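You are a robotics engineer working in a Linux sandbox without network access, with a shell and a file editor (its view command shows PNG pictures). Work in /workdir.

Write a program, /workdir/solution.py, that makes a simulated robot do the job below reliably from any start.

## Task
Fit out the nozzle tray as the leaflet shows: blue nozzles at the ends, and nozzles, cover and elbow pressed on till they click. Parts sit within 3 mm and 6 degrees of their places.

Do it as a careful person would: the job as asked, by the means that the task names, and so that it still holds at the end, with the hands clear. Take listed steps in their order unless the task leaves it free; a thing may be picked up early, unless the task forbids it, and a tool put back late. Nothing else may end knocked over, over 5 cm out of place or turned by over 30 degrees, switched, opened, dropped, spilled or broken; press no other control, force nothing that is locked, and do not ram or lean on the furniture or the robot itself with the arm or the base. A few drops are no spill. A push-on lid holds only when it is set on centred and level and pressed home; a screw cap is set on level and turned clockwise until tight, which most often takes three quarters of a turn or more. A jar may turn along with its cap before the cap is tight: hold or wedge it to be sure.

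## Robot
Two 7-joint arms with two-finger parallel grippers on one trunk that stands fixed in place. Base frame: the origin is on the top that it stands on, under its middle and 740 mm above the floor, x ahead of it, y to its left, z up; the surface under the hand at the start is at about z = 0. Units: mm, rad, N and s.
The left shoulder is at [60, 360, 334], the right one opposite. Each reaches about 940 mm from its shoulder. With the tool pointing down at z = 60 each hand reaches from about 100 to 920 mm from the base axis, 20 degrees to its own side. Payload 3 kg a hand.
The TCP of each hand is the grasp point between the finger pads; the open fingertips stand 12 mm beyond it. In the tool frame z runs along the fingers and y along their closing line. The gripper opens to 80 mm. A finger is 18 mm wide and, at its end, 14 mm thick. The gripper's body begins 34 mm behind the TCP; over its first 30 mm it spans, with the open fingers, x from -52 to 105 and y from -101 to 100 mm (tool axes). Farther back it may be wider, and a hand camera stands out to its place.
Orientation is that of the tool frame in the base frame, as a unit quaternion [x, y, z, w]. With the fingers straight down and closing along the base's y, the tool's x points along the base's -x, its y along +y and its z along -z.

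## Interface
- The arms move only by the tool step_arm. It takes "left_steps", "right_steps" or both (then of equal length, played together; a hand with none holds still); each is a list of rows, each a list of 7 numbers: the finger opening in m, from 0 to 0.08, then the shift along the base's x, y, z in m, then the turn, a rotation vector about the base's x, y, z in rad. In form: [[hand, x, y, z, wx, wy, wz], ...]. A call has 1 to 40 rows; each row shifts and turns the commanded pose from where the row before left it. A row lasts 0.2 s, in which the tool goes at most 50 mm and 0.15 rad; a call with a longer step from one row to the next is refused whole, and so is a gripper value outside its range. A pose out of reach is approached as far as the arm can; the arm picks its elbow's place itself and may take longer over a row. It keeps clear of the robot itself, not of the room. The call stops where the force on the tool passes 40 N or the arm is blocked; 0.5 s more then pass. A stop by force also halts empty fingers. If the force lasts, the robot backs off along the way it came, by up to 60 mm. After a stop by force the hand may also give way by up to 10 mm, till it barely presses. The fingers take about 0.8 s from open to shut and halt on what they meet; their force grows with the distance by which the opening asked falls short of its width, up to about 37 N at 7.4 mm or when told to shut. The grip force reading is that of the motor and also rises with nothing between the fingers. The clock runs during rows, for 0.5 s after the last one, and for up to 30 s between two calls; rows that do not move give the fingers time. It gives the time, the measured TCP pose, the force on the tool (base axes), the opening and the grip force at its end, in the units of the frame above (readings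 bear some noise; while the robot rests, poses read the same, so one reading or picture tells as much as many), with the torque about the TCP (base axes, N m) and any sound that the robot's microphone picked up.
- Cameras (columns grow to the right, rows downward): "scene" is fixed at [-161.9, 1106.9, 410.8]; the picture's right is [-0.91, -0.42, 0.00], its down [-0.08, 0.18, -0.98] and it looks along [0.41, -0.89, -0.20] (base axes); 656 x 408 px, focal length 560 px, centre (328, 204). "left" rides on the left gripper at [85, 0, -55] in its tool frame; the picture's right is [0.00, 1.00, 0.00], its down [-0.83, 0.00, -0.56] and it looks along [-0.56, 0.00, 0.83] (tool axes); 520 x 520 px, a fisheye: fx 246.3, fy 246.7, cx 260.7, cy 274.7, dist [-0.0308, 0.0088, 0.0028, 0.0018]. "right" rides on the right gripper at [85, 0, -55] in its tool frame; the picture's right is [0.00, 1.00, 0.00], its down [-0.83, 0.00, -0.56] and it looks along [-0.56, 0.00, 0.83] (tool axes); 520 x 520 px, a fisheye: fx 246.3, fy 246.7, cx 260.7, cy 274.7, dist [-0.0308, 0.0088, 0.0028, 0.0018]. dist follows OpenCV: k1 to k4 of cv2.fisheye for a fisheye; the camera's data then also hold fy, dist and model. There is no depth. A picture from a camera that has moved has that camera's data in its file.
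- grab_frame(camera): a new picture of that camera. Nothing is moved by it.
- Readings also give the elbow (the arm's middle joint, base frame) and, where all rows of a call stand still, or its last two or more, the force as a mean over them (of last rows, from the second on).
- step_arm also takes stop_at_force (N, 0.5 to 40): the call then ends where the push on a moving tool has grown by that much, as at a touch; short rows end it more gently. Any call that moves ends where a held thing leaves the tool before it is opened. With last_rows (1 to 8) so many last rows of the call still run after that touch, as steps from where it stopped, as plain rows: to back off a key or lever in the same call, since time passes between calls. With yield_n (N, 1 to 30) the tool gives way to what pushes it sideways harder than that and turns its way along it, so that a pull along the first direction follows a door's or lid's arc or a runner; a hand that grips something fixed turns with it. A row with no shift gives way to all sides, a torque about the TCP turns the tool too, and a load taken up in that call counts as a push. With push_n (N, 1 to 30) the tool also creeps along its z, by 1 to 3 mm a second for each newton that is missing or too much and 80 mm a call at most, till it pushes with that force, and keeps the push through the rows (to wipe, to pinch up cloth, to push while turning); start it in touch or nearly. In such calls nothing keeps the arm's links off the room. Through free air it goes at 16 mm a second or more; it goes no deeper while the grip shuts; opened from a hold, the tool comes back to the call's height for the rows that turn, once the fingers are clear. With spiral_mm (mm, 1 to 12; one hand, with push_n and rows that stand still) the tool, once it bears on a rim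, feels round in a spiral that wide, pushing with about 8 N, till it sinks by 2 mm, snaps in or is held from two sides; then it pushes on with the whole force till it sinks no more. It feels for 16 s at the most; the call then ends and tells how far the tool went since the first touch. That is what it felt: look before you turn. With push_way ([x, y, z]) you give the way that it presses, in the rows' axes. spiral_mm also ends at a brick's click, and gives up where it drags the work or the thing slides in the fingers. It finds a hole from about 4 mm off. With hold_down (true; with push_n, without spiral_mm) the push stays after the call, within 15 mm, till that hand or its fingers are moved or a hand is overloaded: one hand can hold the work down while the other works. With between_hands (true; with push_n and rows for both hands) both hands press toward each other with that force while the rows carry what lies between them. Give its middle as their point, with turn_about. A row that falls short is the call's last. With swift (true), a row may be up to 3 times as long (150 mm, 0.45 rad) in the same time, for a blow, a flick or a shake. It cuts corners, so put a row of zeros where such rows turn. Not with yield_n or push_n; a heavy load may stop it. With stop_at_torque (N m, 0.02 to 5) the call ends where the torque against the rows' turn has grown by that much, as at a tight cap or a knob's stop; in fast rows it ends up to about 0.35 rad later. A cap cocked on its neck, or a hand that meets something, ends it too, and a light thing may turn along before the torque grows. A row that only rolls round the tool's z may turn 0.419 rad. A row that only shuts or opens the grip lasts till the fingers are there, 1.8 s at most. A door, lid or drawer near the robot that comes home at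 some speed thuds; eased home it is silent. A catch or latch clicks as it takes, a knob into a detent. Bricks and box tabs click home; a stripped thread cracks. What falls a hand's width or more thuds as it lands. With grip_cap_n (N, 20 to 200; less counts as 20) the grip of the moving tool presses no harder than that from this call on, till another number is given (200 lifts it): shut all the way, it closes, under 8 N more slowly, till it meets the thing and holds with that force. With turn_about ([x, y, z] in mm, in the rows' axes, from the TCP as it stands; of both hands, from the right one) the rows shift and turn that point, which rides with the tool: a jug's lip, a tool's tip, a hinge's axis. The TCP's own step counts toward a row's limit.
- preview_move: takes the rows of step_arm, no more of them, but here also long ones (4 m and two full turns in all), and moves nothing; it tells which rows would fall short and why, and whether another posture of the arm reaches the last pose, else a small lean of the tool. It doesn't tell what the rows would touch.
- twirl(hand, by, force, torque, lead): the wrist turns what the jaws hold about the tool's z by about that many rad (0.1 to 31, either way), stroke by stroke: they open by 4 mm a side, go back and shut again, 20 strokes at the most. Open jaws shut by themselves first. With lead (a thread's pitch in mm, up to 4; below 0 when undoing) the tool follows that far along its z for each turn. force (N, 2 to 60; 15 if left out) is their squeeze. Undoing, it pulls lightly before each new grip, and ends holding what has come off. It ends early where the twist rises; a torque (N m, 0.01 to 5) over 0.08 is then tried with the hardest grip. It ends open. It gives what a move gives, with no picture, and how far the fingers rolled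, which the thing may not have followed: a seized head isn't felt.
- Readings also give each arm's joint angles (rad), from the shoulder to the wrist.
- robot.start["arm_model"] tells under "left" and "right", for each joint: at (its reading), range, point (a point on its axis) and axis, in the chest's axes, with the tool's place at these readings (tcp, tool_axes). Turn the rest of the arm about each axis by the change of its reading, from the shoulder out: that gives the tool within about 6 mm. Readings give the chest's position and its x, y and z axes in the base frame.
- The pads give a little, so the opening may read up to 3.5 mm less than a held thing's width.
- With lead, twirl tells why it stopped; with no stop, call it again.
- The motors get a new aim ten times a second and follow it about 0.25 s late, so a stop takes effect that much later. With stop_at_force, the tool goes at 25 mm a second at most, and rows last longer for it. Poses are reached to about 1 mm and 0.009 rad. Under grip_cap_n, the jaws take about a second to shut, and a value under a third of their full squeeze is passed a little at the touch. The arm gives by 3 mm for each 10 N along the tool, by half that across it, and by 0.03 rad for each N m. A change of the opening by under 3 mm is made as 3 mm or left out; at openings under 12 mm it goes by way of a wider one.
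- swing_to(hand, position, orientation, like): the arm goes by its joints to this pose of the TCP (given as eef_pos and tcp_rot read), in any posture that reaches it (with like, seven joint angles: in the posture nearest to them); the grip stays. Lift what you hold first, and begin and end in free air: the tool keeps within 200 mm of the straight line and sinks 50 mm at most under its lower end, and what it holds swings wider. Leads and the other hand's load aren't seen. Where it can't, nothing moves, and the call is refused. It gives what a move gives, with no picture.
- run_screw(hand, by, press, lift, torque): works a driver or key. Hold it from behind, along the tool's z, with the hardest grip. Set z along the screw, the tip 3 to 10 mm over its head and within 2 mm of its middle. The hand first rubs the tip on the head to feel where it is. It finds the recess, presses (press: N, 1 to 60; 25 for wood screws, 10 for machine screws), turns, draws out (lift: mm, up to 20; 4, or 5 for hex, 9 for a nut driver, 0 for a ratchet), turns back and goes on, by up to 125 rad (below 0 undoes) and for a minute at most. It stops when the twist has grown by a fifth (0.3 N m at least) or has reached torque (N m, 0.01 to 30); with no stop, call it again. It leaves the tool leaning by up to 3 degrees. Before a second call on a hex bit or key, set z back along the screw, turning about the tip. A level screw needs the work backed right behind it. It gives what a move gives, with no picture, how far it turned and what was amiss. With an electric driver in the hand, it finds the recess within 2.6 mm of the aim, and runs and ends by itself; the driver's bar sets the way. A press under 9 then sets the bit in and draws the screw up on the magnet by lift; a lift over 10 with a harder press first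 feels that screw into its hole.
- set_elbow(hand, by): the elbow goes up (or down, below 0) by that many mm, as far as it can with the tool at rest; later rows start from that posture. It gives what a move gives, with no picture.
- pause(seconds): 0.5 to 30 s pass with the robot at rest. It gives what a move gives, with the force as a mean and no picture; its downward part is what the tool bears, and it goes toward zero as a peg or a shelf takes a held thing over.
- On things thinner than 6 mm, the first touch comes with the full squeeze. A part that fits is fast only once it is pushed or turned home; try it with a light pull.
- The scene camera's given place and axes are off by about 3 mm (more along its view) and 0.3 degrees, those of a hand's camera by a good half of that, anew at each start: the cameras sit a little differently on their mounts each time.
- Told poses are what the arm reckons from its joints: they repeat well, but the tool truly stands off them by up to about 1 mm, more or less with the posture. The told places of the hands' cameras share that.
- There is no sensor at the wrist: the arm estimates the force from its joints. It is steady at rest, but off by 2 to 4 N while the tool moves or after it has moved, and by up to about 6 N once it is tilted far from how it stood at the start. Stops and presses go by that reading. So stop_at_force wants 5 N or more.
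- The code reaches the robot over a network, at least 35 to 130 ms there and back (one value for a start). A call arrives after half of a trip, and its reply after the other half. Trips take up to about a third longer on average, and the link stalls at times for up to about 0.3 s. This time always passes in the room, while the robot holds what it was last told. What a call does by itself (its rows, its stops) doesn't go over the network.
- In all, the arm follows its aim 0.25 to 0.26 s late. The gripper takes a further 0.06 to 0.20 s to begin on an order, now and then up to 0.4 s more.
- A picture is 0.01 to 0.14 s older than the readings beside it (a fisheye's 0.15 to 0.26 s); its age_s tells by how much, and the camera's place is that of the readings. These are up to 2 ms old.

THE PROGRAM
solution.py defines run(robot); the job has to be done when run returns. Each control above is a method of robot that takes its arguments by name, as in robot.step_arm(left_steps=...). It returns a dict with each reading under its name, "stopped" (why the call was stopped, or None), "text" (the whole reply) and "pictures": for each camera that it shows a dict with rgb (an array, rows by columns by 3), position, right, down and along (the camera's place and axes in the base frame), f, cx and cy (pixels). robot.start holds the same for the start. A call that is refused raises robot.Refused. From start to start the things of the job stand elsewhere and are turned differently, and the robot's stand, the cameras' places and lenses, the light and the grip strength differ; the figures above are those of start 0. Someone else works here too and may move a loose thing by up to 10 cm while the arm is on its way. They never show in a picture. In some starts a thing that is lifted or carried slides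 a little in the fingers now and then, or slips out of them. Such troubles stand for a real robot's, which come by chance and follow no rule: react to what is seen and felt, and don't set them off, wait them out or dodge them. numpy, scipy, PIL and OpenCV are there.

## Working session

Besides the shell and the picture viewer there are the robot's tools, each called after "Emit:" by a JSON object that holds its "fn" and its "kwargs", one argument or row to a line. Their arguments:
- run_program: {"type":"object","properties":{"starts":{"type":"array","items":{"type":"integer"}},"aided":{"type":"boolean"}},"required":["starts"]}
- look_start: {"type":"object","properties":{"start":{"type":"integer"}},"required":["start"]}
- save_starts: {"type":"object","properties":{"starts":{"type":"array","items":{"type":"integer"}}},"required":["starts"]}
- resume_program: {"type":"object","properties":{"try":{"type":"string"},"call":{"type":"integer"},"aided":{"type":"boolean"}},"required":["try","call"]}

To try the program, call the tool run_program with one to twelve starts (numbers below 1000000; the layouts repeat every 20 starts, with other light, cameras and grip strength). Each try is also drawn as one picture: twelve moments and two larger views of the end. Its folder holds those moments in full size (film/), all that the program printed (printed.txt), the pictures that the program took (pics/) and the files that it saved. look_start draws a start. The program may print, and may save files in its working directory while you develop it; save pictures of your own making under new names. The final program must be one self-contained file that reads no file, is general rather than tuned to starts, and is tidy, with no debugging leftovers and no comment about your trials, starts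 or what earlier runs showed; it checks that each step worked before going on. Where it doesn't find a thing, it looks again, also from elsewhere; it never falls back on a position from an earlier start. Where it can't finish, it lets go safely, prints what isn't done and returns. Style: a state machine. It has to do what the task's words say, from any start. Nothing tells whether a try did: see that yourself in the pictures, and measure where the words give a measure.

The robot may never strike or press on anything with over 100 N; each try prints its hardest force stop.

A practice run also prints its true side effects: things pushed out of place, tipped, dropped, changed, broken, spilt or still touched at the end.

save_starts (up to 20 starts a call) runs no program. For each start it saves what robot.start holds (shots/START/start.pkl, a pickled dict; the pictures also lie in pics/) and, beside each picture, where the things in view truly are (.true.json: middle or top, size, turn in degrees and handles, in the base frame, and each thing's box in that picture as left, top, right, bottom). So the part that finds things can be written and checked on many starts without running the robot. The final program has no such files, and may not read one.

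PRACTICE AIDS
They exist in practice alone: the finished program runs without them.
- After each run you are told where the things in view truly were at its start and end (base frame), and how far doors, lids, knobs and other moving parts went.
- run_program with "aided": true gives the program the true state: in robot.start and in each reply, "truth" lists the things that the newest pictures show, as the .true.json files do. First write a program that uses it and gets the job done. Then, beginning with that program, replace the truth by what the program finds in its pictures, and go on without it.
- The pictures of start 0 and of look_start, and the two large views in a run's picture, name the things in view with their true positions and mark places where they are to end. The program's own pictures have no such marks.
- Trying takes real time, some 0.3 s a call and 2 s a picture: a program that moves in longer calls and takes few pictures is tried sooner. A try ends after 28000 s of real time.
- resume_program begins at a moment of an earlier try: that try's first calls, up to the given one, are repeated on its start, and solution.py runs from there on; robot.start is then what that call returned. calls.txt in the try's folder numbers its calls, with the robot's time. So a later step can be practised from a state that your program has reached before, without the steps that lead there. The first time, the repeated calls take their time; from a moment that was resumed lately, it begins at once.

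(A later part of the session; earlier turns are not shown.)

```bash
cd /workdir; cat src/10_geometry.py src/20_models.py src/25_kit.py
```

```text
import cv2
import numpy as np
from scipy.spatial.transform import Rotation

# ---------------------------------------------------------------- frames (mm, rad; poses are 4 x 4 matrices)

EX, EY, EZ = np.eye(3)


def unit(v):
    v = np.asarray(v, float)
    return v / (np.linalg.norm(v, axis=-1, keepdims=True) + 1e-12)


def pose(p=(0, 0, 0), R=None):
    T = np.eye(4)
    T[:3, 3] = p
    if R is not None:
        T[:3, :3] = R
    return T


def shift(x=0.0, y=0.0, z=0.0):
    return pose((x, y, z))


def turn(axis, degrees):
    return pose(R=Rotation.from_rotvec(np.radians(degrees) * unit(axis)).as_matrix())


def twist(x):
    """The pose for a shift x[:3] and a rotation vector x[3:]."""
    return pose(x[:3], cv2.Rodrigues(np.array(x[3:], float))[0])


def inverse(T):
    return pose(-T[:3, :3].T @ T[:3, 3], T[:3, :3].T)


def apply(T, P):
    return np.asarray(P, float) @ T[:3, :3].T + T[:3, 3]


def rotation_between(A, B):
    """The rotation vector, in the outer axes, that takes pose A to pose B."""
    return Rotation.from_matrix(B[:3, :3] @ A[:3, :3].T).as_rotvec()


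def angle(a, b):
    return np.degrees(np.arccos(np.clip(unit(a) @ unit(b), -1, 1)))


def heading(v):
    return np.degrees(np.arctan2(v[1], v[0]))


def blend(A, B, s):
    R = Rotation.from_rotvec(s * rotation_between(A, B)).as_matrix() @ A[:3, :3]
    return pose(A[:3, 3] + s * (B[:3, 3] - A[:3, 3]), R)


def across(axis):
    """Two unit vectors square to the axis and to each other."""
    u = unit(np.cross(axis, EX if abs(axis[0]) < 0.8 else EY))
    return u, np.cross(axis, u)


# ---------------------------------------------------------------- solids

class Line:
    """A straight edge."""

    def __init__(self, a, b):
        self.a, self.b = np.array(a, float), np.array(b, float)

    def edges(self, eye, step):
        n = max(2, int(np.linalg.norm(self.b - self.a) / step))
        s = (np.arange(n)[:, None] + 0.5) / n
        return self.a + s * (self.b - self.a), np.tile(unit(self.b - self.a), (n, 1))


class Ring:
    """A round edge, such as the rim of a hole."""

    def __init__(self, centre, radius, axis=EZ):
        self.centre, self.radius, self.axis = np.array(centre, float), radius, unit(axis)

    def edges(self, eye, step):
        n = max(16, int(2 * np.pi * self.radius / step))
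        a = np.arange(n)[:, None] * 2 * np.pi / n
        u, v = across(self.axis)
        return self.centre + self.radius * (np.cos(a) * u + np.sin(a) * v), np.cos(a) * v - np.sin(a) * u


class Rod:
    """A cylinder, or a cone's frustum, between two points."""

    def __init__(self, a, b, ra, rb=None):
        self.a, self.b = np.array(a, float), np.array(b, float)
        self.ra, self.rb = ra, ra if rb is None else rb
        self.length, self.axis = np.linalg.norm(self.b - self.a), unit(self.b - self.a)

    def distance(self, P):
        d = P - self.a
        h = d @ self.axis
        r = np.sqrt(np.maximum((d * d).sum(-1) - h * h, 0))
        dr = r - (self.ra + (self.rb - self.ra) * np.clip(h / self.length, 0, 1))
        dh = np.maximum(-h, h - self.length)
        return np.hypot(np.maximum(dr, 0), np.maximum(dh, 0)) + np.minimum(np.maximum(dr, dh), 0)

    def edges(self, eye, step):
        found = [Ring(self.a, self.ra, self.axis), Ring(self.b, self.rb, self.axis)]
        d = eye - self.a
        h = d @ self.axis
        out = d - h * self.axis
        c = (self.ra + (self.rb - self.ra) * h / self.length) / (np.linalg.norm(out) + 1e-9)
        if abs(c) < 0.95:
            for side in (1, -1):
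                n = c * unit(out) + side * np.sqrt(1 - c * c) * np.cross(self.axis, unit(out))
                found.append(Line(self.a + self.ra * n, self.b + self.rb * n))
        return gather_edges(found, eye, step)

    def corners(self):
        return gather_edges([Ring(self.a, self.ra, self.axis), Ring(self.b, self.rb, self.axis)], None, 100)[0]

    def surface(self, step):
        levels = np.linspace(0, 1, int(np.ceil(self.length / step)) + 1)
        rings = [Ring(self.a + s * (self.b - self.a), self.ra + s * (self.rb - self.ra), self.axis) for s in levels]
        return np.vstack([gather_edges(rings, None, step)[0], self.a, self.b])


class Box:
    """A block, square to the axes, between two corners."""

    def __init__(self, a, b):
        self.lo, self.hi = np.minimum(a, b).astype(float), np.maximum(a, b).astype(float)

    def distance(self, P):
        q = np.maximum(self.lo - P, P - self.hi)
        return np.linalg.norm(np.maximum(q, 0), axis=-1) + np.minimum(q.max(-1), 0)

    def corners(self):
        return self.surface(1e6)

    def surface(self, step):
        ticks = [np.linspace(lo, hi, int(np.ceil((hi - lo) / step)) + 1) for lo, hi in zip(self.lo, self.hi)]
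        P = np.stack(np.meshgrid(*ticks), -1).reshape(-1, 3)
        return P[self.distance(P) > -1e-6]


def gather_edges(items, eye, step):
    parts = [item.edges(eye, step) for item in items]
    return np.vstack([p for p, _ in parts]), np.vstack([t for _, t in parts])


def rectangle(length, width, z, middle=(0, 0)):
    corners = [(middle[0] + sx * length / 2, middle[1] + sy * width / 2, z)
               for sx, sy in ((1, 1), (-1, 1), (-1, -1), (1, -1))]
    return [Line(corners[i - 1], corners[i]) for i in range(4)]


class Shape:
    """A thing's solids and the further edges (marks) by which it is seen, in its own frame."""

    def __init__(self, solids, marks=(), step=1.5):
        self.solids, self.step = solids, step
        self.drawn = [s for s in solids if isinstance(s, Rod)] + list(marks)
        self.corners = [s.corners() for s in solids]

    def distance(self, P):
        return np.min([s.distance(P) for s in self.solids], axis=0)

    def surface(self, step):
        return np.vstack([s.surface(step) for s in self.solids])

    def hides(self, P, eye, margin):
        """Which points cannot be seen from the eye because of this shape."""
        if not self.solids:
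            return np.zeros(len(P), bool)
        way = np.r_[0.6, 1.2, np.arange(2.0, 20), np.arange(20.0, 90, 2)]
        rays = P[:, None] + way[:, None] * unit(eye - P)[:, None]
        return self.distance(rays).min(1) < margin

    def outline(self, eye):
        """Points and tangents of the edges that show from the eye."""
        P, tangent = gather_edges(self.drawn, eye, self.step)
        seen = ~self.hides(P, eye, -0.12)
        return P[seen], tangent[seen]

# ---------------------------------------------------------------- the gripper, in its tool frame

TIP = 12.0


def fingers(gap):
    solids = []
    for side in (1, -1):
        for half_width, inner, outer, z0, z1 in ((9, 0, 14.5, -5.5, TIP), (9.5, 8, 18, -10, -5.5),
                                                 (10, 11, 21.5, -15, -10), (10.5, 13, 26.5, -34, -15)):
            solids.append(Box((-half_width, side * (gap / 2 + inner), z0), (half_width, side * (gap / 2 + outer), z1)))
    return solids


HAND_BODY = [Box((-21, -101, -50), (21, 101, -34)), Box((-27, -102, -65), (27, 102, -50)),
             Box((-32, -102, -102), (32, 102, -65)), Box((-52, -23, -82), (-20, 23, -39)),
             Rod((0, 0, -100), (0, 0, -215), 47), Box((-36, 0, -150), (36, 90, -108))]
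HAND_CAMERA = [Box((70, -18, -82), (107, 18, -42)), Box((30, -8, -95), (80, 8, -60))]


def hand_shape(gap):
    return Shape(fingers(gap) + HAND_BODY + HAND_CAMERA)


def pad_marks(gap):
    """The edges of the two black finger pads, as the hand's own camera sees them."""
    marks = []
    for side in (1, -1):
        for a, b in (((8.75, 9.35, -2.5), (8.75, 9.16, 9)), ((5, 8.3, -5.5), (-6, 8.3, -5.5)),
                     ((8.75, 3.5, 12.44), (8.75, 7.5, 12.44)), ((-8.75, 3, -5.5), (-8.75, 7, -5.5))):
            marks.append(Line(*[(x, side * (gap / 2 + y), z) for x, y, z in (a, b)]))
    return Shape([], marks, step=0.7)

# ---------------------------------------------------------------- the kit
# The kit's frame lies on the table under the tray's middle; x runs along the tray to the robot's right.

HOLES = (-124, -80, -36, 36, 80, 124)
BOARD_TOP, TRAY_FLOOR, LINER_TOP, RIM, COVER_TOP, BOSS_TOP = 12, 30, 34, 58, 62, 77

TRAY = Shape([Box((-150, -31, BOARD_TOP), (150, 31, TRAY_FLOOR))]
             + [Box((-150, s * 28, TRAY_FLOOR), (150, s * 31, RIM)) for s in (1, -1)]
             + [Box((s * 147, -31, TRAY_FLOOR), (s * 150, 31, RIM)) for s in (1, -1)],
             rectangle(300, 62, RIM) + rectangle(294, 56, RIM), step=4)
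TRAY_HOLES = [Ring((x, 0, TRAY_FLOOR), 4.1) for x in HOLES]
BOARD = Box((-380, -75, -5), (380, 245, BOARD_TOP))
RACK, STAND = Box((-335, 77, 0), (-65, 103, 25)), Box((215, 70, 0), (245, 100, 25))
RAILS = [Box((x - 4, 155, 0), (x + 4, 225, 20)) for x in (-290, -90)]
CLAMPS = ([Box((x - 15, s * 31, 0), (x + 15, s * 44, 32)) for x in (-125, 0, 125) for s in (1, -1)]
          + [Box((s * 150, -20, 0), (s * 163, 20, 32)) for s in (1, -1)])
SOCKETS = [(-310 + 44 * i, 90) for i in range(6)] + [(230, 85)] + [(x, 0) for x in HOLES]
KIT = Shape(TRAY.solids + [BOARD, RACK, STAND] + RAILS + CLAMPS,
            rectangle(300, 62, RIM) + [Ring((x, y, 25), 4.5) for x, y in SOCKETS[:6]]
            + rectangle(760, 320, BOARD_TOP, (0, 85)), step=6)

LEAFLET_WIDTH, LEAFLET_HEIGHT, LEAFLET_LEAN = 420, 297, 27
LEAFLET = Shape([Box((-LEAFLET_WIDTH / 2, 0, 0), (LEAFLET_WIDTH / 2, 120, LEAFLET_HEIGHT))])

# Each part has its origin on its axis, in the face by which it bears on its seat or, for the plates, in the top face.
NOZZLE = Shape([Rod((0, 0, 0), (0, 0, 18), 8), Rod((0, 0, -12), (0, 0, 0), 4)], [Ring((0, 0, 18), 2.9)], step=1)
CONE = Shape([Rod((0, 0, 0), (0, 0, 16), 14), Rod((0, 0, 16), (0, 0, 22), 14, 0.5)], [Ring((0, 0, 0), 7.3)])
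ELBOW = Shape([Rod((0, 0, 0), (0, 0, 24), 9), Rod((0, 0, -12), (0, 0, 0), 6), Rod((0, 0, 16), (20, 0, 16), 5.4),
               Rod((20, 0, 16), (29, 0, 16), 6.7)], step=1)
LINER = Shape([Box((-146, -27, -4), (146, 27, 0)), Rod((0, 0, 0), (0, 0, 16), 6.8)],
              rectangle(292, 54, 0) + [Ring((x, 0, 0), 5) for x in HOLES], step=3)
COVER = Shape([Box((-150, -31, -4), (150, 31, 0)), Box((-146, -27.5, -10), (146, 27.5, -4)),
               Rod((0, 0, 0), (0, 0, 15), 12)], rectangle(300, 62, 0) + [Ring((0, 0, 15), 6.3)], step=3)


class Kind:
    """A sort of thing: its shape, the materials it looks like, and the ways it can rest on level ground.

    A rest is a pose with the thing's middle over the origin, and the turns about the vertical worth trying.
    """

    def __init__(self, name, shape, paint, width, rests, count=1):
        self.name, self.shape, self.paint, self.width, self.rests, self.count = name, shape, paint, width, rests, count
        self.plate = width > 50
        self.points = shape.surface(5 if self.plate else 2.5)


def lying(height, middle, roll=0):
    return shift(z=height) @ turn(EY, 90) @ turn(EZ, 90 + roll) @ shift(*np.negative(middle))


ROUND, HALF_ROUND = range(0, 360, 15), range(0, 180, 3)
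NOZZLE_RESTS = [(lying(8, (0, 0, 6)), ROUND), (shift(), [0]), (shift(z=18) @ turn(EX, 180), [0])]
WHITE_NOZZLE = Kind("white nozzle", NOZZLE, {"white": 1, "cover": 0.7}, 16, NOZZLE_RESTS, count=4)
BLUE_NOZZLE = Kind("blue nozzle", NOZZLE, {"blue": 1}, 16, NOZZLE_RESTS, count=2)
SPLASH_CONE = Kind("cone", CONE, {"red": 1}, 28, [(shift(), [0]), (lying(14, (0, 0, 9)), ROUND)])
FEED_ELBOW = Kind("elbow", ELBOW, {"brass": 1}, 18, [(lying(9, (5, 0, 11), 5), ROUND), (shift(), ROUND),
                                                     (lying(9, (5, 0, 11), 175), ROUND)])
TRAY_LINER = Kind("liner", LINER, {"liner": 1}, 54, [(shift(z=12), HALF_ROUND), (shift(z=4), HALF_ROUND)])
TRAY_COVER = Kind("cover", COVER, {"cover": 1, "white": 0.5}, 62, [(shift(z=10), HALF_ROUND)])
EMPTY_TRAY = Kind("tray", Shape(TRAY.solids, TRAY.drawn + TRAY_HOLES, 4), {"dark": 1, "liner": 0.6, "table": 0.3}, 62,
                  [(shift(), HALF_ROUND)])
PARTS = (TRAY_LINER, TRAY_COVER, SPLASH_CONE, FEED_ELBOW, BLUE_NOZZLE, WHITE_NOZZLE)
```

```bash
cd /workdir; cat src/30_camera.py src/40_fit.py src/45_find.py
```

```text
# ---------------------------------------------------------------- pictures

MOUNT = pose((85, 0, -55), np.array([(0, 1, 0), (-0.82625, 0, -0.5633), (-0.5633, 0, 0.82625)]).T)
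LENS_FIELD = 1.04


class View:
    """One picture of a hand's camera, with the camera's pose corrected by its calibrated mount."""

    def __init__(self, picture, gap, mount=MOUNT):
        axes = np.array([picture[k] for k in ("right", "down", "along")], float).T
        u, _, vt = np.linalg.svd(axes)
        self.tool = pose(picture["position"], u @ vt) @ inverse(MOUNT)
        self.gap = gap
        self.set_mount(mount)
        self.centre = np.array([picture["cx"], picture["cy"]]) - 0.5
        self.focal = np.array([picture["f"], picture["fy"]])
        self.dist = np.array(picture["dist"], float)
        self.rgb = cv2.GaussianBlur(np.asarray(picture["rgb"], np.float32), (0, 0), 0.6)
        h, w = self.rgb.shape[:2]
        own_body = self.rgb[int(0.89 * h):int(0.95 * h), int(0.35 * w):int(0.65 * w)]
        white = np.median(own_body.reshape(-1, 3), axis=0)
        self.rgb *= white.mean() / white
        self.rgb /= np.percentile(self.rgb[int(0.1 * h):int(0.8 * h), int(0.2 * w):int(0.8 * w)].mean(-1), 90)

    def set_mount(self, mount):
        self.T = self.tool @ mount
        self.eye = self.T[:3, 3]

    def off_axis(self, P):
        return np.arccos(np.clip(unit(P - self.eye) @ self.T[:3, 2], -1, 1))

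    def shows(self, P):
        """Which points lie within the lens's field and well in front of the hand's own fingers."""
        ray = (P - self.eye) @ self.tool[:3, :3]
        eye = MOUNT[:3, 3]
        return (self.off_axis(P) < LENS_FIELD - 0.04) & (ray[..., 0] * (TIP - eye[2]) > ray[..., 2] * (12 - eye[0]))

    def project(self, P):
        c = (P - self.eye) @ self.T[:3, :3]
        r = np.hypot(c[..., 0], c[..., 1]) + 1e-9
        a = np.arctan2(r, c[..., 2])
        k, a2 = self.dist, a * a
        bent = a * (1 + a2 * (k[0] + a2 * (k[1] + a2 * (k[2] + a2 * k[3]))))
        return self.centre + self.focal * c[..., :2] * (bent / r)[..., None]

    def sample(self, uv):
        uv = uv.astype(np.float32)
        return cv2.remap(self.rgb, uv[..., 0], uv[..., 1], cv2.INTER_CUBIC, borderMode=cv2.BORDER_REPLICATE)

# ---------------------------------------------------------------- fitting a shape's edges to pictures

OPPONENT = np.array([[0.58, 0.58, 0.58], [1.4, -1.4, 0.0], [0.8, 0.8, -1.6]], np.float32)


def own_hand(view):
    """The blockers that a view always has: the hand that carries its camera."""
    return [(Shape(fingers(view.gap) + HAND_BODY[:3]), view.tool)]


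def visible_outline(shape, T, view, blockers=()):
    """The shape's edges at pose T as this view shows them: points and tangents in the shape's frame."""
    P, tangent = shape.outline(apply(inverse(T), view.eye))
    world = apply(T, P)
    seen = view.off_axis(world) < LENS_FIELD - 0.05
    for blocker, at in blockers:
        back = inverse(at)
        seen &= ~blocker.hides(apply(back, world), apply(back, view.eye), 0.3)
    return P[seen], tangent[seen]


def image_normals(view, T, P, tangent):
    uv = view.project(apply(T, P))
    along = unit(view.project(apply(T, P + 0.1 * tangent)) - uv)
    return uv, np.stack([-along[:, 1], along[:, 0]], -1)


def find_edges(view, uv, normal, reach):
    """For each point the nearest strong edge along its normal: its offset in pixels and its contrast."""
    s = np.arange(-reach - 1.5, reach + 1.51, 0.5)
    side = np.stack([normal[:, 1], -normal[:, 0]], -1)
    line = uv[:, None] + s[:, None] * normal[:, None]
    colour = sum(view.sample(line + k * side[:, None]) for k in (-1, 0, 1)) @ OPPONENT.T / 3
    slope = np.linalg.norm(colour[:, 4:] - colour[:, :-4], axis=-1)
    slope /= np.sqrt(colour[..., 0].mean(1, keepdims=True) + 0.1)
    left, mid, right, s = slope[:, :-2], slope[:, 1:-1], slope[:, 2:], s[3:-3]
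    merit = np.sqrt(mid) * ((mid >= left) & (mid > right)) * np.exp(-0.7 * (s / reach) ** 2)
    i, k = np.arange(len(uv)), merit.argmax(1)
    left, mid, right = left[i, k], mid[i, k], right[i, k]
    offset = s[k] + 0.25 * (left - right) / np.minimum(left - 2 * mid + right, -1e-6)
    found = merit[i, k] > 0
    return np.where(found, offset, 0), np.where(found, mid, 0)


class Fit:
    """A fitted pose, with the share of the outline that lies on edges of the pictures."""

    def __init__(self, T, support):
        self.T, self.support = T, support


def fit_edges(shape, T, sights, sigma, frame=None, reaches=(5, 3, 2, 1.5)):
    """Refine pose T on sights, a list of (view, blockers).

    sigma tells how far the pose may stray along and about the axes of frame (mm, degrees; by default
    the base's axes at the shape's origin).
    """
    frame = pose(T[:3, 3]) if frame is None else frame
    rest = inverse(frame) @ T
    sigma = np.r_[sigma[:3], np.radians(sigma[3:])]
    free = np.flatnonzero(sigma)

    def placed(x):
        full = np.zeros(6)
        full[free] = x * sigma[free]
        return frame @ twist(full) @ rest

    x, support = np.zeros(len(free)), 0.0
    for reach in reaches:
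        now, found = placed(x), []
        for view, blockers in sights:
            P, tangent = visible_outline(shape, now, view, blockers)
            if len(P):
                uv, normal = image_normals(view, now, P, tangent)
                offset, contrast = find_edges(view, uv, normal, reach)
                found.append((view, P, uv + offset[:, None] * normal, normal, contrast))
        if not found:
            return Fit(T, 0.0)

        def misses(y):
            at = placed(y)
            return np.concatenate([((v.project(apply(at, P)) - aim) * n).sum(1) for v, P, aim, n, _ in found])

        contrast = np.concatenate([f[4] for f in found])
        trust = np.clip((contrast - 0.03) / 0.15, 0, 1)
        r = misses(x)
        J = np.stack([(misses(x + 0.01 * e) - r) / 0.01 for e in np.eye(len(x))], 1)
        dx = np.zeros(len(x))
        for scale in (1.0, 0.6, 0.4, 0.3):
            w = trust / (1 + ((r + J @ dx) / (scale * reach)) ** 2) ** 2
            dx = -np.linalg.solve(J.T @ (w[:, None] * J) + np.eye(len(x)), J.T @ (w * r) + x)
        x = x + dx
        support = float(np.mean((np.abs(misses(x)) < 0.8) & (contrast > 0.06)))
    return Fit(placed(x), support)


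def search_edges(shape, T, sights, spans, steps, frame=None):
    """The pose near T whose outline lies best on edges, from a grid along and about the axes of frame."""
    frame = pose(T[:3, 3]) if frame is None else frame
    ticks = [step * np.arange(-int(span / step), int(span / step) + 1) for span, step in zip(spans, steps)]
    moves = np.stack(np.meshgrid(*ticks), -1).reshape(-1, 6)
    poses = np.tile(np.eye(4), (len(moves), 1, 1))
    poses[:, :3, 3], poses[:, :3, :3] = moves[:, :3], Rotation.from_rotvec(np.radians(moves[:, 3:])).as_matrix()
    poses = frame @ poses @ inverse(frame) @ T
    strengths = []
    for view, blockers in sights:
        P, tangent = visible_outline(shape, T, view, blockers)
        if len(P):
            _, normal = image_normals(view, T, P, tangent)
            uv = view.project(P @ poses[:, :3, :3].transpose(0, 2, 1) + poses[:, None, :3, 3])
            one, other = (view.sample(uv + k * normal) @ OPPONENT.T for k in (1.3, -1.3))
            step = np.linalg.norm(one - other, axis=-1) / np.sqrt(np.abs(one + other)[..., 0] / 2 + 0.1)
            strengths.append(step / (step + 0.25))
    if not strengths:
        return T
    farness = ((moves / np.maximum(spans, 1e-6)) ** 2).sum(1)
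    return poses[(np.hstack(strengths).mean(1) - 0.01 * farness).argmax()]


def calibrate_mount(view):
    """Where the camera truly sits on the hand, from its own open finger pads; None if they are not made out."""
    marks = pad_marks(view.gap)
    P, tangent = marks.outline(np.zeros(3))
    _, normal = image_normals(view, view.tool, P, tangent)
    lateral = np.arange(-4, 4.1, 0.8)
    offsets = np.stack(np.meshgrid(lateral, lateral, np.arange(-9, 9.1)), -1).reshape(-1, 3) @ MOUNT[:3, :3].T
    uv = view.project(apply(view.tool, P[None] + offsets[:, None]))
    one, other = (np.abs(view.sample(uv + k * normal).mean(-1)) + 0.02 for k in (1.5, -1.5))
    start = view.tool @ pose(offsets[np.abs(np.log(one / other)).sum(1).argmax()])
    fit = fit_edges(marks, start, [(view, ())], (3, 3, 3, 0, 0, 0), reaches=(2, 1.5, 1.5))
    return inverse(fit.T) @ view.tool @ MOUNT if fit.support > 0.6 else None

# ---------------------------------------------------------------- finding things by colour and silhouette

# Mean and spread of each material in log(r / b), log(r b / g g) and log brightness, after white balance.
MATERIALS = {
    "wood": ((0.50, -0.12, -0.28), (0.11, 0.04, 0.30)),
    "rack": ((0.66, -0.10, -0.45), (0.13, 0.05, 0.35)),
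    "shade": ((0.80, -0.18, -1.30), (0.25, 0.10, 0.40)),
    "table": ((-0.11, -0.07, -0.27), (0.05, 0.03, 0.20)),
    "liner": ((-0.17, 0.0, -0.38), (0.05, 0.03, 0.22)),
    "cover": ((-0.03, -0.04, -0.02), (0.045, 0.03, 0.14)),
    "white": ((0.06, -0.03, 0.10), (0.09, 0.035, 0.30)),
    "dark": ((-0.03, 0.0, -1.6), (0.20, 0.12, 0.45)),
    "blue": ((-1.0, -0.04, -0.5), (0.25, 0.12, 0.45)),
    "red": ((1.15, 0.34, -0.5), (0.25, 0.10, 0.40)),
    "brass": ((0.95, -0.55, -0.7), (0.25, 0.18, 0.45)),
}
PLAN_HEIGHT = 20.0


def material_shares(rgb):
    r, g, b = np.moveaxis(np.log(np.maximum(rgb, 0) + 0.02), -1, 0)
    feature = np.stack([r - b, r + b - 2 * g, (r + g + b) / 3], -1)
    odds = {name: (1 + (((feature - np.float32(mean)) / np.float32(spread)) ** 2).sum(-1) / 6) ** -4.5
            / np.float32(np.prod(spread)) for name, (mean, spread) in MATERIALS.items()}
    total = sum(odds.values())
    return {name: value / total for name, value in odds.items()}


def disc(size):
    return cv2.getStructuringElement(cv2.MORPH_ELLIPSE, (int(size) | 1,) * 2)


class Plan:
    """A view thrown on a level plane, a pixel a millimetre, with the share of each material in each pixel."""

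    def __init__(self, view):
        self.view = view
        half = int(min(1.6 * (view.eye[2] - PLAN_HEIGHT), 440))
        self.corner = view.eye[:2] - half
        x, y = np.meshgrid(*[np.arange(2 * half, dtype=np.float32)] * 2)
        self.points = np.stack([x + self.corner[0], y + self.corner[1], np.full_like(x, PLAN_HEIGHT)], -1)
        self.valid = view.shows(self.points)
        self.rgb = cv2.GaussianBlur(view.sample(view.project(self.points)), (0, 0), 0.6)
        self.shares = material_shares(self.rgb)

    def pixels(self, P):
        eye = self.view.eye
        scale = (eye[2] - PLAN_HEIGHT) / np.maximum(eye[2] - P[..., 2:], 5)
        return eye[:2] + (P[..., :2] - eye[:2]) * scale - self.corner

    def point(self, pixel, z):
        eye = self.view.eye
        return np.r_[eye[:2] + (pixel + self.corner - eye[:2]) * (eye[2] - z) / (eye[2] - PLAN_HEIGHT), z]

    def silhouette(self, shape, T, origin=(0, 0), size=None, scale=1.0):
        mask = np.zeros(self.valid.shape if size is None else (size, size), np.uint8)
        for corners in shape.corners:
            hull = cv2.convexHull(((self.pixels(apply(T, corners)) - origin) * scale * 16).astype(np.int32))
            cv2.fillConvexPoly(mask, hull, 255, cv2.LINE_AA, 4)
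        return mask > 180

    def likeness(self, kind):
        """How much each pixel looks like the kind; for small things, beyond what its wider surroundings do."""
        like = sum(weight * self.shares[name] for name, weight in kind.paint.items())
        if not kind.plate:
            wide = cv2.morphologyEx(cv2.blur(like, (3, 3)), cv2.MORPH_OPEN, np.ones((2 * kind.width + 3,) * 2))
            like = np.maximum(like - wide, 0) / np.maximum(1 - wide, 0.25)
        return like * self.valid

    def match(self, kind, like, pixel, search, poses):
        """Slide the silhouettes of the poses about the pixel; gives (overlap, pose) for each, the best first."""
        scale, radius = (0.4, 210) if kind.plate else (1.0, 45)
        size, wide = int(2 * radius * scale), int(2 * (radius + search) * scale)
        warp = np.c_[np.eye(2), radius + search - pixel] * scale
        window = cv2.warpAffine(cv2.blur(like, (int(1 / scale) | 1,) * 2), warp, (wide, wide))
        scored = []
        for T in poses:
            inside = self.silhouette(kind.shape, T, pixel - radius, size, scale).astype(np.float32)
            band = cv2.dilate(inside, disc(11)) - cv2.dilate(inside, disc(3))
            overlap = (cv2.matchTemplate(window, inside, cv2.TM_CCORR)
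                       / (cv2.matchTemplate(window, band, cv2.TM_CCORR) + inside.sum() + 1))
            _, best, _, at = cv2.minMaxLoc(overlap)
            moved = self.point(self.pixels(T[:3, 3]) + np.array(at) / scale - search, T[2, 3])
            scored.append((best, pose(moved, T[:3, :3])))
        return sorted(scored, key=lambda item: -item[0])


class Thing:
    """A thing of some kind at a pose, with the view in which it was last found."""

    def __init__(self, kind, T, view=None, score=1.0):
        self.kind, self.T, self.view, self.score = kind, T, view, score

    @property
    def middle(self):
        return apply(self.T, self.kind.points.mean(0))

    @property
    def merit(self):
        return self.score - np.linalg.norm(self.view.eye - self.middle) / 1000

    def shows_in(self, view):
        return view.shows(apply(self.T, self.kind.points)).mean() > 0.9

    @property
    def upright(self):
        return angle(self.T[:3, 2], EZ) < 35


def find_things(plan, kind, poses_at, taken, blockers):
    """The things of a kind that a plan shows outside the taken pixels; poses_at(pixel) tells how they could rest."""
    like = plan.likeness(kind) * ~taken
    sigma = (4, 4, 6, 3, 3, 3) if kind.plate else (2, 2, 1, 2, 2, 8)
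    found = []
    solid = cv2.morphologyEx((cv2.blur(like, (3, 3)) > 0.35).astype(np.uint8), cv2.MORPH_OPEN, disc(0.35 * kind.width))
    count, labels, boxes, centres = cv2.connectedComponentsWithStats(solid)
    for label in 1 + np.argsort(-boxes[1:, 4])[:4 if kind.plate else 14]:
        blob = labels == label
        while (like * blob).sum() > (5000 if kind.plate else 0.3 * kind.width ** 2):
            search = int(np.clip(boxes[label, 2:4].max() / 2, 10, 120 if kind.plate else 25))
            matches = plan.match(kind, like, centres[label], search, poses_at(centres[label]))
            things = []
            for overlap, T in distinct(matches, 1 if kind.plate else 3):
                fit = fit_edges(kind.shape, T, [(plan.view, blockers)], sigma)
                things.append(Thing(kind, fit.T, plan.view, (overlap + fit.support) / 2))
            best = max(things, key=lambda thing: thing.score, default=None)
            if best is None or best.score < (0.6 if kind.plate else 0.48):
                break
            found.append(best)
            like = like * ~cv2.dilate(plan.silhouette(kind.shape, best.T).astype(np.uint8), disc(5)).astype(bool)
    return sorted(found, key=lambda thing: -thing.score)


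def distinct(matches, most):
    """The best matches that are good enough and differ in how they are turned."""
    kept = []
    for overlap, T in matches:
        if overlap > max(0.3, matches[0][0] - 0.15) and len(kept) < most:
            if all(np.linalg.norm(rotation_between(T, other)) > 0.6 for _, other in kept):
                kept.append((overlap, T))
    return kept


def find_leaflet(plans, kit):
    """The leaflet's foot: the line behind the board along which the table gives way to bright paper."""
    x, y = np.meshgrid(np.arange(-520, 521, 4.0), np.arange(BOARD.hi[1] + 4, BOARD.hi[1] + 160))
    P = apply(kit, np.stack([x, y, np.ones_like(x)], -1))
    total, seen = np.zeros(x.shape), np.zeros(x.shape)
    for view in (plan.view for plan in plans):
        near, far = (view.sample(view.project(P + k * kit[:3, 1]))[..., 0] for k in (-4, 4))
        total += view.shows(P) * np.clip(np.log(np.abs(far) + 0.02) - np.log(np.abs(near) + 0.02), 0, 0.6)
        seen += view.shows(P)
    step, best = np.float32(total / np.maximum(seen, 1)), (0.12, None)
    for yaw in np.arange(-12, 12.1, 0.5):
        along = np.arange(-LEAFLET_WIDTH // 8, LEAFLET_WIDTH // 8 + 1)
        rise = np.round(4 * along * np.tan(np.radians(yaw))).astype(int)
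        score = np.mean([np.roll(step, (-j, -i), (0, 1)) for i, j in zip(along, rise)], axis=0)
        at = np.unravel_index(score.argmax(), score.shape)
        best = max(best, (score[at], kit @ shift(x[at], y[at]) @ turn(EZ, yaw)), key=lambda item: item[0])
    return None if best[1] is None else best[1] @ turn(EX, -LEAFLET_LEAN)
```

```bash
cd /workdir; cat src/47_scene.py src/50_arm.py; cat dev/lib.py dev/vis.py dev/sheet.py dev/tfind.py dev/collect.py
```

```text
# ---------------------------------------------------------------- what stands where

class Scene:
    """The kit, the leaflet, the loose parts and those that are fitted."""

    def __init__(self):
        self.kit, self.leaflet, self.loose, self.fitted = None, None, [], []

    def find_kit(self, plans):
        def poses_at(plan):
            return lambda pixel: [pose(plan.point(pixel, 45) * (1, 1, 0)) @ turn(EZ, -yaw) for yaw in HALF_ROUND]

        trays = [t for plan in plans for t in find_things(plan, EMPTY_TRAY, poses_at(plan), ~plan.valid, ())]
        if trays:
            T = max(trays, key=lambda thing: thing.score).T
            level = pose(T[:3, 3] * (1, 1, 0)) @ turn(EZ, heading(T[:3, 0]))
            sights = [(plan.view, own_hand(plan.view)) for plan in plans]
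            level = search_edges(KIT, level, sights, (6, 6, 0, 0, 0, 3), (2, 2, 1, 1, 1, 0.4))
            fit = fit_edges(KIT, level, sights, (4, 4, 0, 0, 0, 2))
            if fit.support > 0.4:
                self.kit, self.leaflet = fit.T, find_leaflet(plans, fit.T)

    def grounds(self, without=None):
        """The level faces that a thing can rest on, as (box, pose)."""
        faces = [(box, self.kit) for box in (BOARD, RACK, STAND, TRAY.solids[0])]
        plates = [t for t in self.loose + self.fitted if t.kind.plate and t.kind is not without]
        return faces + [(t.kind.shape.solids[0], t.T) for t in plates]

    def ground(self, p, without=None):
        heights = [0.0]
        for box, T in self.grounds(without):
            q = apply(inverse(T), p)
            if np.all((box.lo < q)[:2] & (q < box.hi)[:2]):
                heights.append(apply(T, (q[0], q[1], box.hi[2]))[2])
        return max(heights)

    def resting_poses(self, plan, kind, pixel):
        """How a thing seen at the pixel could rest: on the lowest ground that this line of sight allows."""
        if kind.plate:
            p = plan.point(pixel, BOARD_TOP + 10) - 10 * EZ
            return [pose(p) @ turn(EZ, yaw) @ rest for rest, yaws in kind.rests for yaw in yaws]
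        poses = []
        for rest, yaws in kind.rests:
            height = apply(rest, kind.points.mean(0))[2]
            if apply(rest, kind.points)[:, 2].min() < -2:
                sockets = [apply(self.kit, (x, y, 0)) for x, y in SOCKETS]
                places = [p + self.ground(p) * EZ for p in sockets]
                places = [p for p in places if np.linalg.norm(plan.pixels(p + height * EZ) - pixel) < 14]
            else:
                level = 0.0
                while self.ground(plan.point(pixel, level + height)) > level + 1.5:
                    level += 1
                places = [plan.point(pixel, level + height) - height * EZ]
                places[0][2] = max(self.ground(places[0]), level - 2) if level else 0.0
            poses += [pose(p) @ turn(EZ, yaw) @ rest for p in places for yaw in yaws]
        return poses

    def blockers(self):
        """What can hide a loose part's edges."""
        return [(Shape(TRAY.solids + [RACK, STAND]), self.kit)]

    def taken(self, plan, kind):
        """The pixels that belong to something else than a loose thing of this kind."""
        taken = ~plan.valid
        if self.leaflet is not None:
            eye, P = apply(inverse(self.leaflet), plan.view.eye), apply(inverse(self.leaflet), plan.points)
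            crossing = eye[0] + (P[..., 0] - eye[0]) * eye[1] / np.minimum(eye[1] - P[..., 1], -1e-6)
            taken |= (P[..., 1] > -1) & (np.abs(crossing) < LEAFLET_WIDTH / 2 + 25)
        known = [(t.kind.shape, t.T) for t in self.fitted if kind.plate or not t.kind.plate]
        if kind.plate:
            known.append((TRAY, self.kit))
        else:
            known += [(Shape(t.kind.shape.solids[-1:]), t.T) for t in self.loose + self.fitted if t.kind.plate]
        for shape, T in known:
            taken |= cv2.dilate(plan.silhouette(shape, T).astype(np.uint8), disc(5)).astype(bool)
        return taken

    def obstacles(self, without=None):
        """All that is solid, as (shape, pose)."""
        solids = [(KIT, self.kit)] + [(t.kind.shape, t.T) for t in self.loose + self.fitted if t is not without]
        return solids + ([(LEAFLET, self.leaflet)] if self.leaflet is not None else [])

    def clearance(self, P, without=None):
        """How far each point is from the nearest solid."""
        return np.min([P[..., 2]] + [shape.distance(apply(inverse(T), P)) for shape, T in self.obstacles(without)], 0)

    def update(self, plan, kinds=PARTS):
        """Take in a plan: forget the loose things that it shows to be gone, and note those that it shows."""
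        view = plan.view
        for kind in kinds:
            like = plan.likeness(kind)
            for old in [t for t in self.loose if t.kind is kind and t.shows_in(view)]:
                if angle(view.eye - old.middle, EZ) < 40 and like[plan.silhouette(kind.shape, old.T)].mean() < 0.2:
                    self.loose.remove(old)
            for new in find_things(plan, kind, lambda pixel: self.resting_poses(plan, kind, pixel),
                                   self.taken(plan, kind), self.blockers() + own_hand(view)):
                same = [t for t in self.loose if t.kind is kind
                        and np.linalg.norm(t.middle - new.middle) < (150 if kind.plate else 14)]
                firm = [(t.kind.shape, t.T) for t in self.loose + self.fitted if t.kind.plate and t not in same]
                firm += [(LEAFLET, self.leaflet)] if self.leaflet is not None else []
                if not new.shows_in(view) or any(shape.distance(apply(inverse(T), new.middle)) < 5 for shape, T in firm):
                    continue
                if all(new.merit > t.merit - (0 if t.view is view else 0.1) for t in same):
                    self.loose = [t for t in self.loose if t not in same] + [new]

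# ---------------------------------------------------------------- the arms

ROW_SHIFT, ROW_TURN = 45.0, 0.14
REACH = (262, 778)
ROLL_SPAN = 156
TRAVEL_HEIGHT = 115.0


class Trouble(Exception):
    """A step did not go as planned."""


def pointing_down(p, yaw):
    """The tool upright at p; at yaw 0 its camera is on the robot's side."""
    return pose(p) @ turn(EZ, yaw) @ turn(EY, 180)


def raised(T, by):
    return shift(z=by) @ T


def at_height(T, z):
    return raised(T, z - T[2, 3])


def wrap(degrees):
    return (degrees + 180) % 360 - 180


def rows_between(A, B, step=ROW_SHIFT):
    return max(np.linalg.norm((B - A)[:3, 3]) / step, np.linalg.norm(rotation_between(A, B)) / ROW_TURN)


class Arm:
    """One arm with its gripper and camera. Poses are kept in the frame in which its camera's place is told."""

    def __init__(self, robot, side, readings):
        self.robot, self.side, self.readings = robot, side, readings
        self.sign = 1 if side == "left" else -1
        self.shoulder = np.array([60.0, self.sign * 360.0, 334.0])
        self.opening, self.mount, self.biases = 80.0, MOUNT, []
        self.first_view = self.take(robot.start)
        self.aim = self.first_view.tool

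    @property
    def gap(self):
        return self.readings[self.side + "_finger_gap"]

    @property
    def force(self):
        return np.array(self.readings[self.side + "_ft_force"], float)

    @property
    def measured(self):
        return pose(self.readings[self.side + "_eef_pos"] + np.median(self.biases[-5:], axis=0),
                    Rotation.from_quat(self.readings[self.side + "_tcp_rot"]).as_matrix())

    def take(self, reply):
        view = View(reply["pictures"][self.side], self.gap, self.mount)
        self.biases.append(view.tool[:3, 3] - self.readings[self.side + "_eef_pos"])
        return view

    def look(self):
        return self.take(self.robot.grab_frame(camera=self.side))

    def polar(self, T):
        """A pose as azimuth, radius, height, roll and lean about the shoulder, where the roll has no jump."""
        d, z = T[:3, 3] - self.shoulder, T[:3, 2]
        lean = unit(np.cross(-EZ, z)) * np.radians(angle(-EZ, z))
        yaw = heading(-Rotation.from_rotvec(-lean).apply(T[:3, 0]))
        return np.r_[heading(d), np.hypot(*d[:2]), T[2, 3], wrap(yaw - heading(d) + 45 * self.sign), lean[:2]]

    def from_polar(self, q):
        azimuth, radius, z, roll = q[:4]
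        p = self.shoulder + radius * turn(EZ, azimuth)[:3, 0]
        return twist([p[0], p[1], z, q[4], q[5], 0]) @ pointing_down((0, 0, 0), roll + azimuth - 45 * self.sign)

    def reaches(self, T):
        roll = self.polar(T)[3]
        radius = np.hypot(*(apply(T, (0, 0, -200)) - self.shoulder)[:2])
        return REACH[0] <= radius <= REACH[1] and abs(roll) <= ROLL_SPAN

    def follow(self, path, opening=None, **options):
        """Run through the poses, one a row. A stop or a row that falls short ends it and is told in the reply."""
        self.opening = self.opening if opening is None else opening
        for first in range(0, len(path), 40):
            poses = [self.aim] + path[first:first + 40]
            rows = [[self.opening / 1000, *(B[:3, 3] - A[:3, 3]) / 1000, *rotation_between(A, B)]
                    for A, B in zip(poses, poses[1:])]
            reply = self.robot.step_arm(**{self.side + "_steps": np.array(rows).tolist()}, **options)
            self.readings.update(reply)
            self.aim = poses[-1]
            reply["halted"] = reply["stopped"] or ("out of reach" if "out of reach" in reply["text"] else None)
            if reply["halted"] and "row's line" in reply["halted"]:
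                way = unit(poses[-1][:3, 3] - poses[0][:3, 3])
                self.aim = pose(way * (way @ (self.measured - poses[-1])[:3, 3])) @ poses[-1]
            elif reply["halted"] or "push_n" in options:
                self.aim = self.measured
            if reply["halted"]:
                break
        return reply

    def line(self, goal, step=ROW_SHIFT, start=None):
        start = self.aim if start is None else start
        n = max(1, int(np.ceil(rows_between(start, goal, step))))
        return [blend(start, goal, (i + 1) / n) for i in range(n)]

    def sweep(self, start, goal):
        """A straight way that keeps off the shoulder, with the wrist rolling the way its joint allows."""
        a, b = self.polar(start), self.polar(goal)

        def at(s):
            q, d = a + s * (b - a), blend(start, goal, s)[:3, 3] - self.shoulder
            return self.from_polar([heading(d), max(np.hypot(*d[:2]), min(q[1], REACH[0] + 15)), *q[2:]])

        fine = [at(s) for s in np.linspace(0, 1, 17)]
        n = int(np.ceil(16.3 * max(rows_between(A, B) for A, B in zip(fine, fine[1:])) + 0.01))
        return [at((i + 1) / n) for i in range(n)]

    def go(self, path, opening=None):
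        """Follow a path through free air and come to rest at its end."""
        halted = self.follow(path + path[-1:], opening)["halted"]
        if halted:
            raise Trouble(f"the {self.side} arm was halted: {halted}")

    def move(self, goal, opening=None, step=ROW_SHIFT):
        self.go(self.line(goal, step), opening)

    def travel(self, goal, opening=None, height=TRAVEL_HEIGHT):
        """Rise to the height where that is needed, swing round the shoulder, and come down on the goal."""
        start, end = (at_height(T, max(T[2, 3], height)) for T in (self.aim, goal))
        up = self.line(start) if self.aim[2, 3] < height - 1 else []
        down = self.line(goal, start=end) if goal[2, 3] < height - 1 else []
        self.go(up + self.sweep(start, end) + down, opening)

    def grip(self, opening):
        self.follow([self.aim], opening)
        return self.gap
import glob,pickle,json,os,sys
_ns=globals()
for _f in sorted(glob.glob('/workdir/src/*.py')):
    exec(compile(open(_f).read(),_f,'exec'),_ns)
from vis import load,save,bright
import numpy as np, cv2, pickle, json
def project(pic,P):
    P=np.asarray(P,float); d=P-np.asarray(pic['position'])
    x=d@np.asarray(pic['right']); y=d@np.asarray(pic['down']); z=d@np.asarray(pic['along'])
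    if pic.get('model')=='fisheye':
        r=np.hypot(x,y)+1e-9; th=np.arctan2(r,z); k=pic['dist']; t2=th*th
        td=th*(1+t2*(k[0]+t2*(k[1]+t2*(k[2]+t2*k[3]))))
        return np.stack([pic['cx']+pic['f']*td*x/r,pic['cy']+pic['fy']*td*y/r],-1)
    return np.stack([pic['cx']+pic['f']*x/z,pic['cy']+pic['f']*y/z],-1)
def plane(pic,o,u,v,w,h,s):
    a,b=np.meshgrid((np.arange(w)-w/2)/s,(np.arange(h)-h/2)/s)
    P=np.asarray(o)+a[...,None]*np.asarray(u)+b[...,None]*np.asarray(v)
    m=project(pic,P).astype(np.float32)
    return cv2.remap(pic['rgb'],m[...,0],m[...,1],cv2.INTER_CUBIC)
def load(f):
    if f.endswith('.pkl'): return pickle.load(open(f,'rb'))
    p=json.load(open(f[:-4]+'.json')); p['rgb']=cv2.imread(f)[...,::-1].copy()
    for k in('position','right','down','along'): p[k]=np.array(p[k])
    return p
def save(f,im): cv2.imwrite('/workdir/v/'+f,np.ascontiguousarray(im[...,::-1]) if im.ndim==3 else im)
def bright(im,q=99.5):
    return np.clip(im.astype(float)*255/np.percentile(im,q),0,255).astype(np.uint8)
import sys; sys.path.insert(0,'/workdir/dev')
from lib import *
def show(v): return (255*np.clip(v.rgb*.8,0,1)**.8).astype(np.uint8)
def sheet(ims,n=3,name='a.png'):
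    ims=list(ims)
    while len(ims)%n: ims.append(ims[0]*0)
    save(name,np.vstack([np.hstack(ims[i:i+n]) for i in range(0,len(ims),n)]))
def getlog(s):
    f=sorted(glob.glob(f'/workdir/runs/*_start{s}/log.pkl'))[-1]; log=pickle.load(open(f,'rb')); M={}
    for e in log:
        if e['side'] not in M or M[e['side']] is None: M[e['side']]=calibrate_mount(View(e['pic'],e['gap']))
    for e in log: e['view']=View(e['pic'],e['gap'],M[e['side']] if M[e['side']] is not None else MOUNT)
    return log
if __name__=='__main__':
    log=getlog(int(sys.argv[1])); ims=[]
    for i in map(int,sys.argv[2:]):
        im=show(log[i]['view']); cv2.putText(im,f"{i} {log[i]['label']}",(5,15),0,.5,(255,255,0),1); ims.append(im)
    sheet(ims)
from sheet import *
import time
NM={'tray liner':'liner','tray cover':'cover','splash cone':'cone','feed elbow':'elbow','blue drip nozzle':'blue nozzle','white drip nozzle':'white nozzle'}
def centre(t):
    P=t.kind.points; return apply(t.T,(P.min(0)+P.max(0))/2)
def truths(log):
    seen=[]
    for e in log[:6]:
        for t in e['truth']:
            if not any(t['name']==s['name'] and np.linalg.norm(np.subtract(t['centre'],s['centre']))<8 for s in seen): seen.append(t)
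    return seen
def draw(v,things,im=None):
    im=show(v) if im is None else im
    for t in things:
        P,_=visible_outline(t.kind.shape,t.T,v)
        for u in v.project(apply(t.T,P)): cv2.circle(im,tuple(int(round(a)) for a in u),0,(0,255,0),-1)
    return im
def report(sc,tr,tag,only=None):
    out=[]; used=set()
    for t in tr:
        if t['name'] in NM:
            c=[x for x in sc.loose if x.kind.name==NM[t['name']] and np.linalg.norm(centre(x)-t['centre'])<15]
            used|=set(map(id,c))
            if not c: out.append('MISS '+t['name']+str(t['centre'])); continue
            x=c[0]; e=centre(x)-t['centre']; tilt=angle(x.T[:3,2],EZ)
            bad=np.abs(e).max()>3 or abs(tilt-t['tilt'])>15
            out.append(f"{'BAD ' if bad else ''}{x.kind.name[:2]} {x.score:.2f}"+(f" {e.round(1)} tilt {tilt:.0f}" if bad else ''))
    for x in sc.loose:
        if id(x) not in used: out.append(f'FALSE {x.kind.name} {centre(x).round()} {x.score:.2f}')
    print(tag,'; '.join(out))
if __name__=='__main__':
  for s in map(int,sys.argv[1:]):
    log=getlog(s); tr=truths(log); t0=time.time()
    plans=[Plan(e['view']) for e in log[2:6]]; t1=time.time(); sc=Scene(); sc.find_kit(plans); t2=time.time()
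    for p in plans: sc.update(p)
    lf=[t for t in tr if 'leaflet' in t['name']][0]
    print(s,'kit',sc.kit[:2,3].round(1),round(heading(sc.kit[:3,0]),1),'leaflet',(sc.leaflet[:2,3]-lf['centre'][:2]).round(),round(heading(sc.leaflet[:3,0])-lf['yaw'],1),'time',round(t1-t0,1),round(t2-t1,1),round(time.time()-t2,1))
    report(sc,tr,'  survey')
    ims=[draw(e['view'],sc.loose)[:400] for e in log[2:6]]
    t0=time.time()
    for e in log[6:]:
        if 'near' in e['label']: sc.update(Plan(e['view']))
    report(sc,tr,f'  near {time.time()-t0:.0f}s')
  sheet(ims,2)

import pickle
def run(robot):
    rd=dict(robot.start); L=Arm(robot,'left',rd); R=Arm(robot,'right',rd); log=[]; truth={}
    rng=np.random.default_rng(int(abs(robot.start['right_eef_pos'][0])*10))
    def note(a,label,r):
        log.append(dict(side=a.side,label=label,pic=r['pictures'][a.side],gap=a.gap,truth=r.get('truth'),aim=a.aim.copy()))
        return r.get('truth') or []
    def shot(a,label):
        r=robot.grab_frame(camera=a.side); a.take(r); return note(a,label,r)
    note(L,'start',robot.start); note(R,'start',robot.start)
    seen=[]
    def over(a,y):
        a.travel(pointing_down((390,y,230),0))
        for t in shot(a,'over'):
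            if not any(t['name']==s['name'] and np.linalg.norm(np.subtract(t['centre'],s['centre']))<8 for s in seen): seen.append(t)
    park=lambda a:a.travel(pointing_down((330,600*a.sign,300),0))
    over(L,270); over(R,-190); over(R,-420); park(R); over(L,40)
    parts=[t for t in seen if any(k in t['name'] for k in('drip','cone','elbow','liner','cover'))]
    cur=L
    for t in sorted(parts,key=lambda t:-t['centre'][1]):
        c=np.array(t['centre']); a=L if c[1]>-30 and np.hypot(*(c-L.shoulder)[:2])>280 else R
        if a is not cur: park(cur); cur=a
        big='tray' in t['name']
        for k in range(50):
            yaw=0 if big else a.polar(a.aim)[3]+heading(c-a.shoulder)-45*a.sign+rng.uniform(-1,1)*(70+3*k)
            N=pointing_down((c[0],c[1],100),yaw)@shift(-70+rng.uniform(-8,8),rng.uniform(-8,8)); H=pointing_down(c+[rng.uniform(-2,2),rng.uniform(-2,2),0],yaw); H=at_height(H,80)
            if a.reaches(N) and a.reaches(H) and N[0,3]<(545 if big else 480): break
        else: print('no view',t); continue
        try:
            a.travel(N,40,height=100); shot(a,'near '+t['name'])
            a.travel(H,24 if 'drip' in t['name'] else 40,height=100); shot(a,'hover '+t['name'])
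        except Trouble as e: print(t['name'],c,e)
    pickle.dump(log,open('log.pkl','wb'))
```

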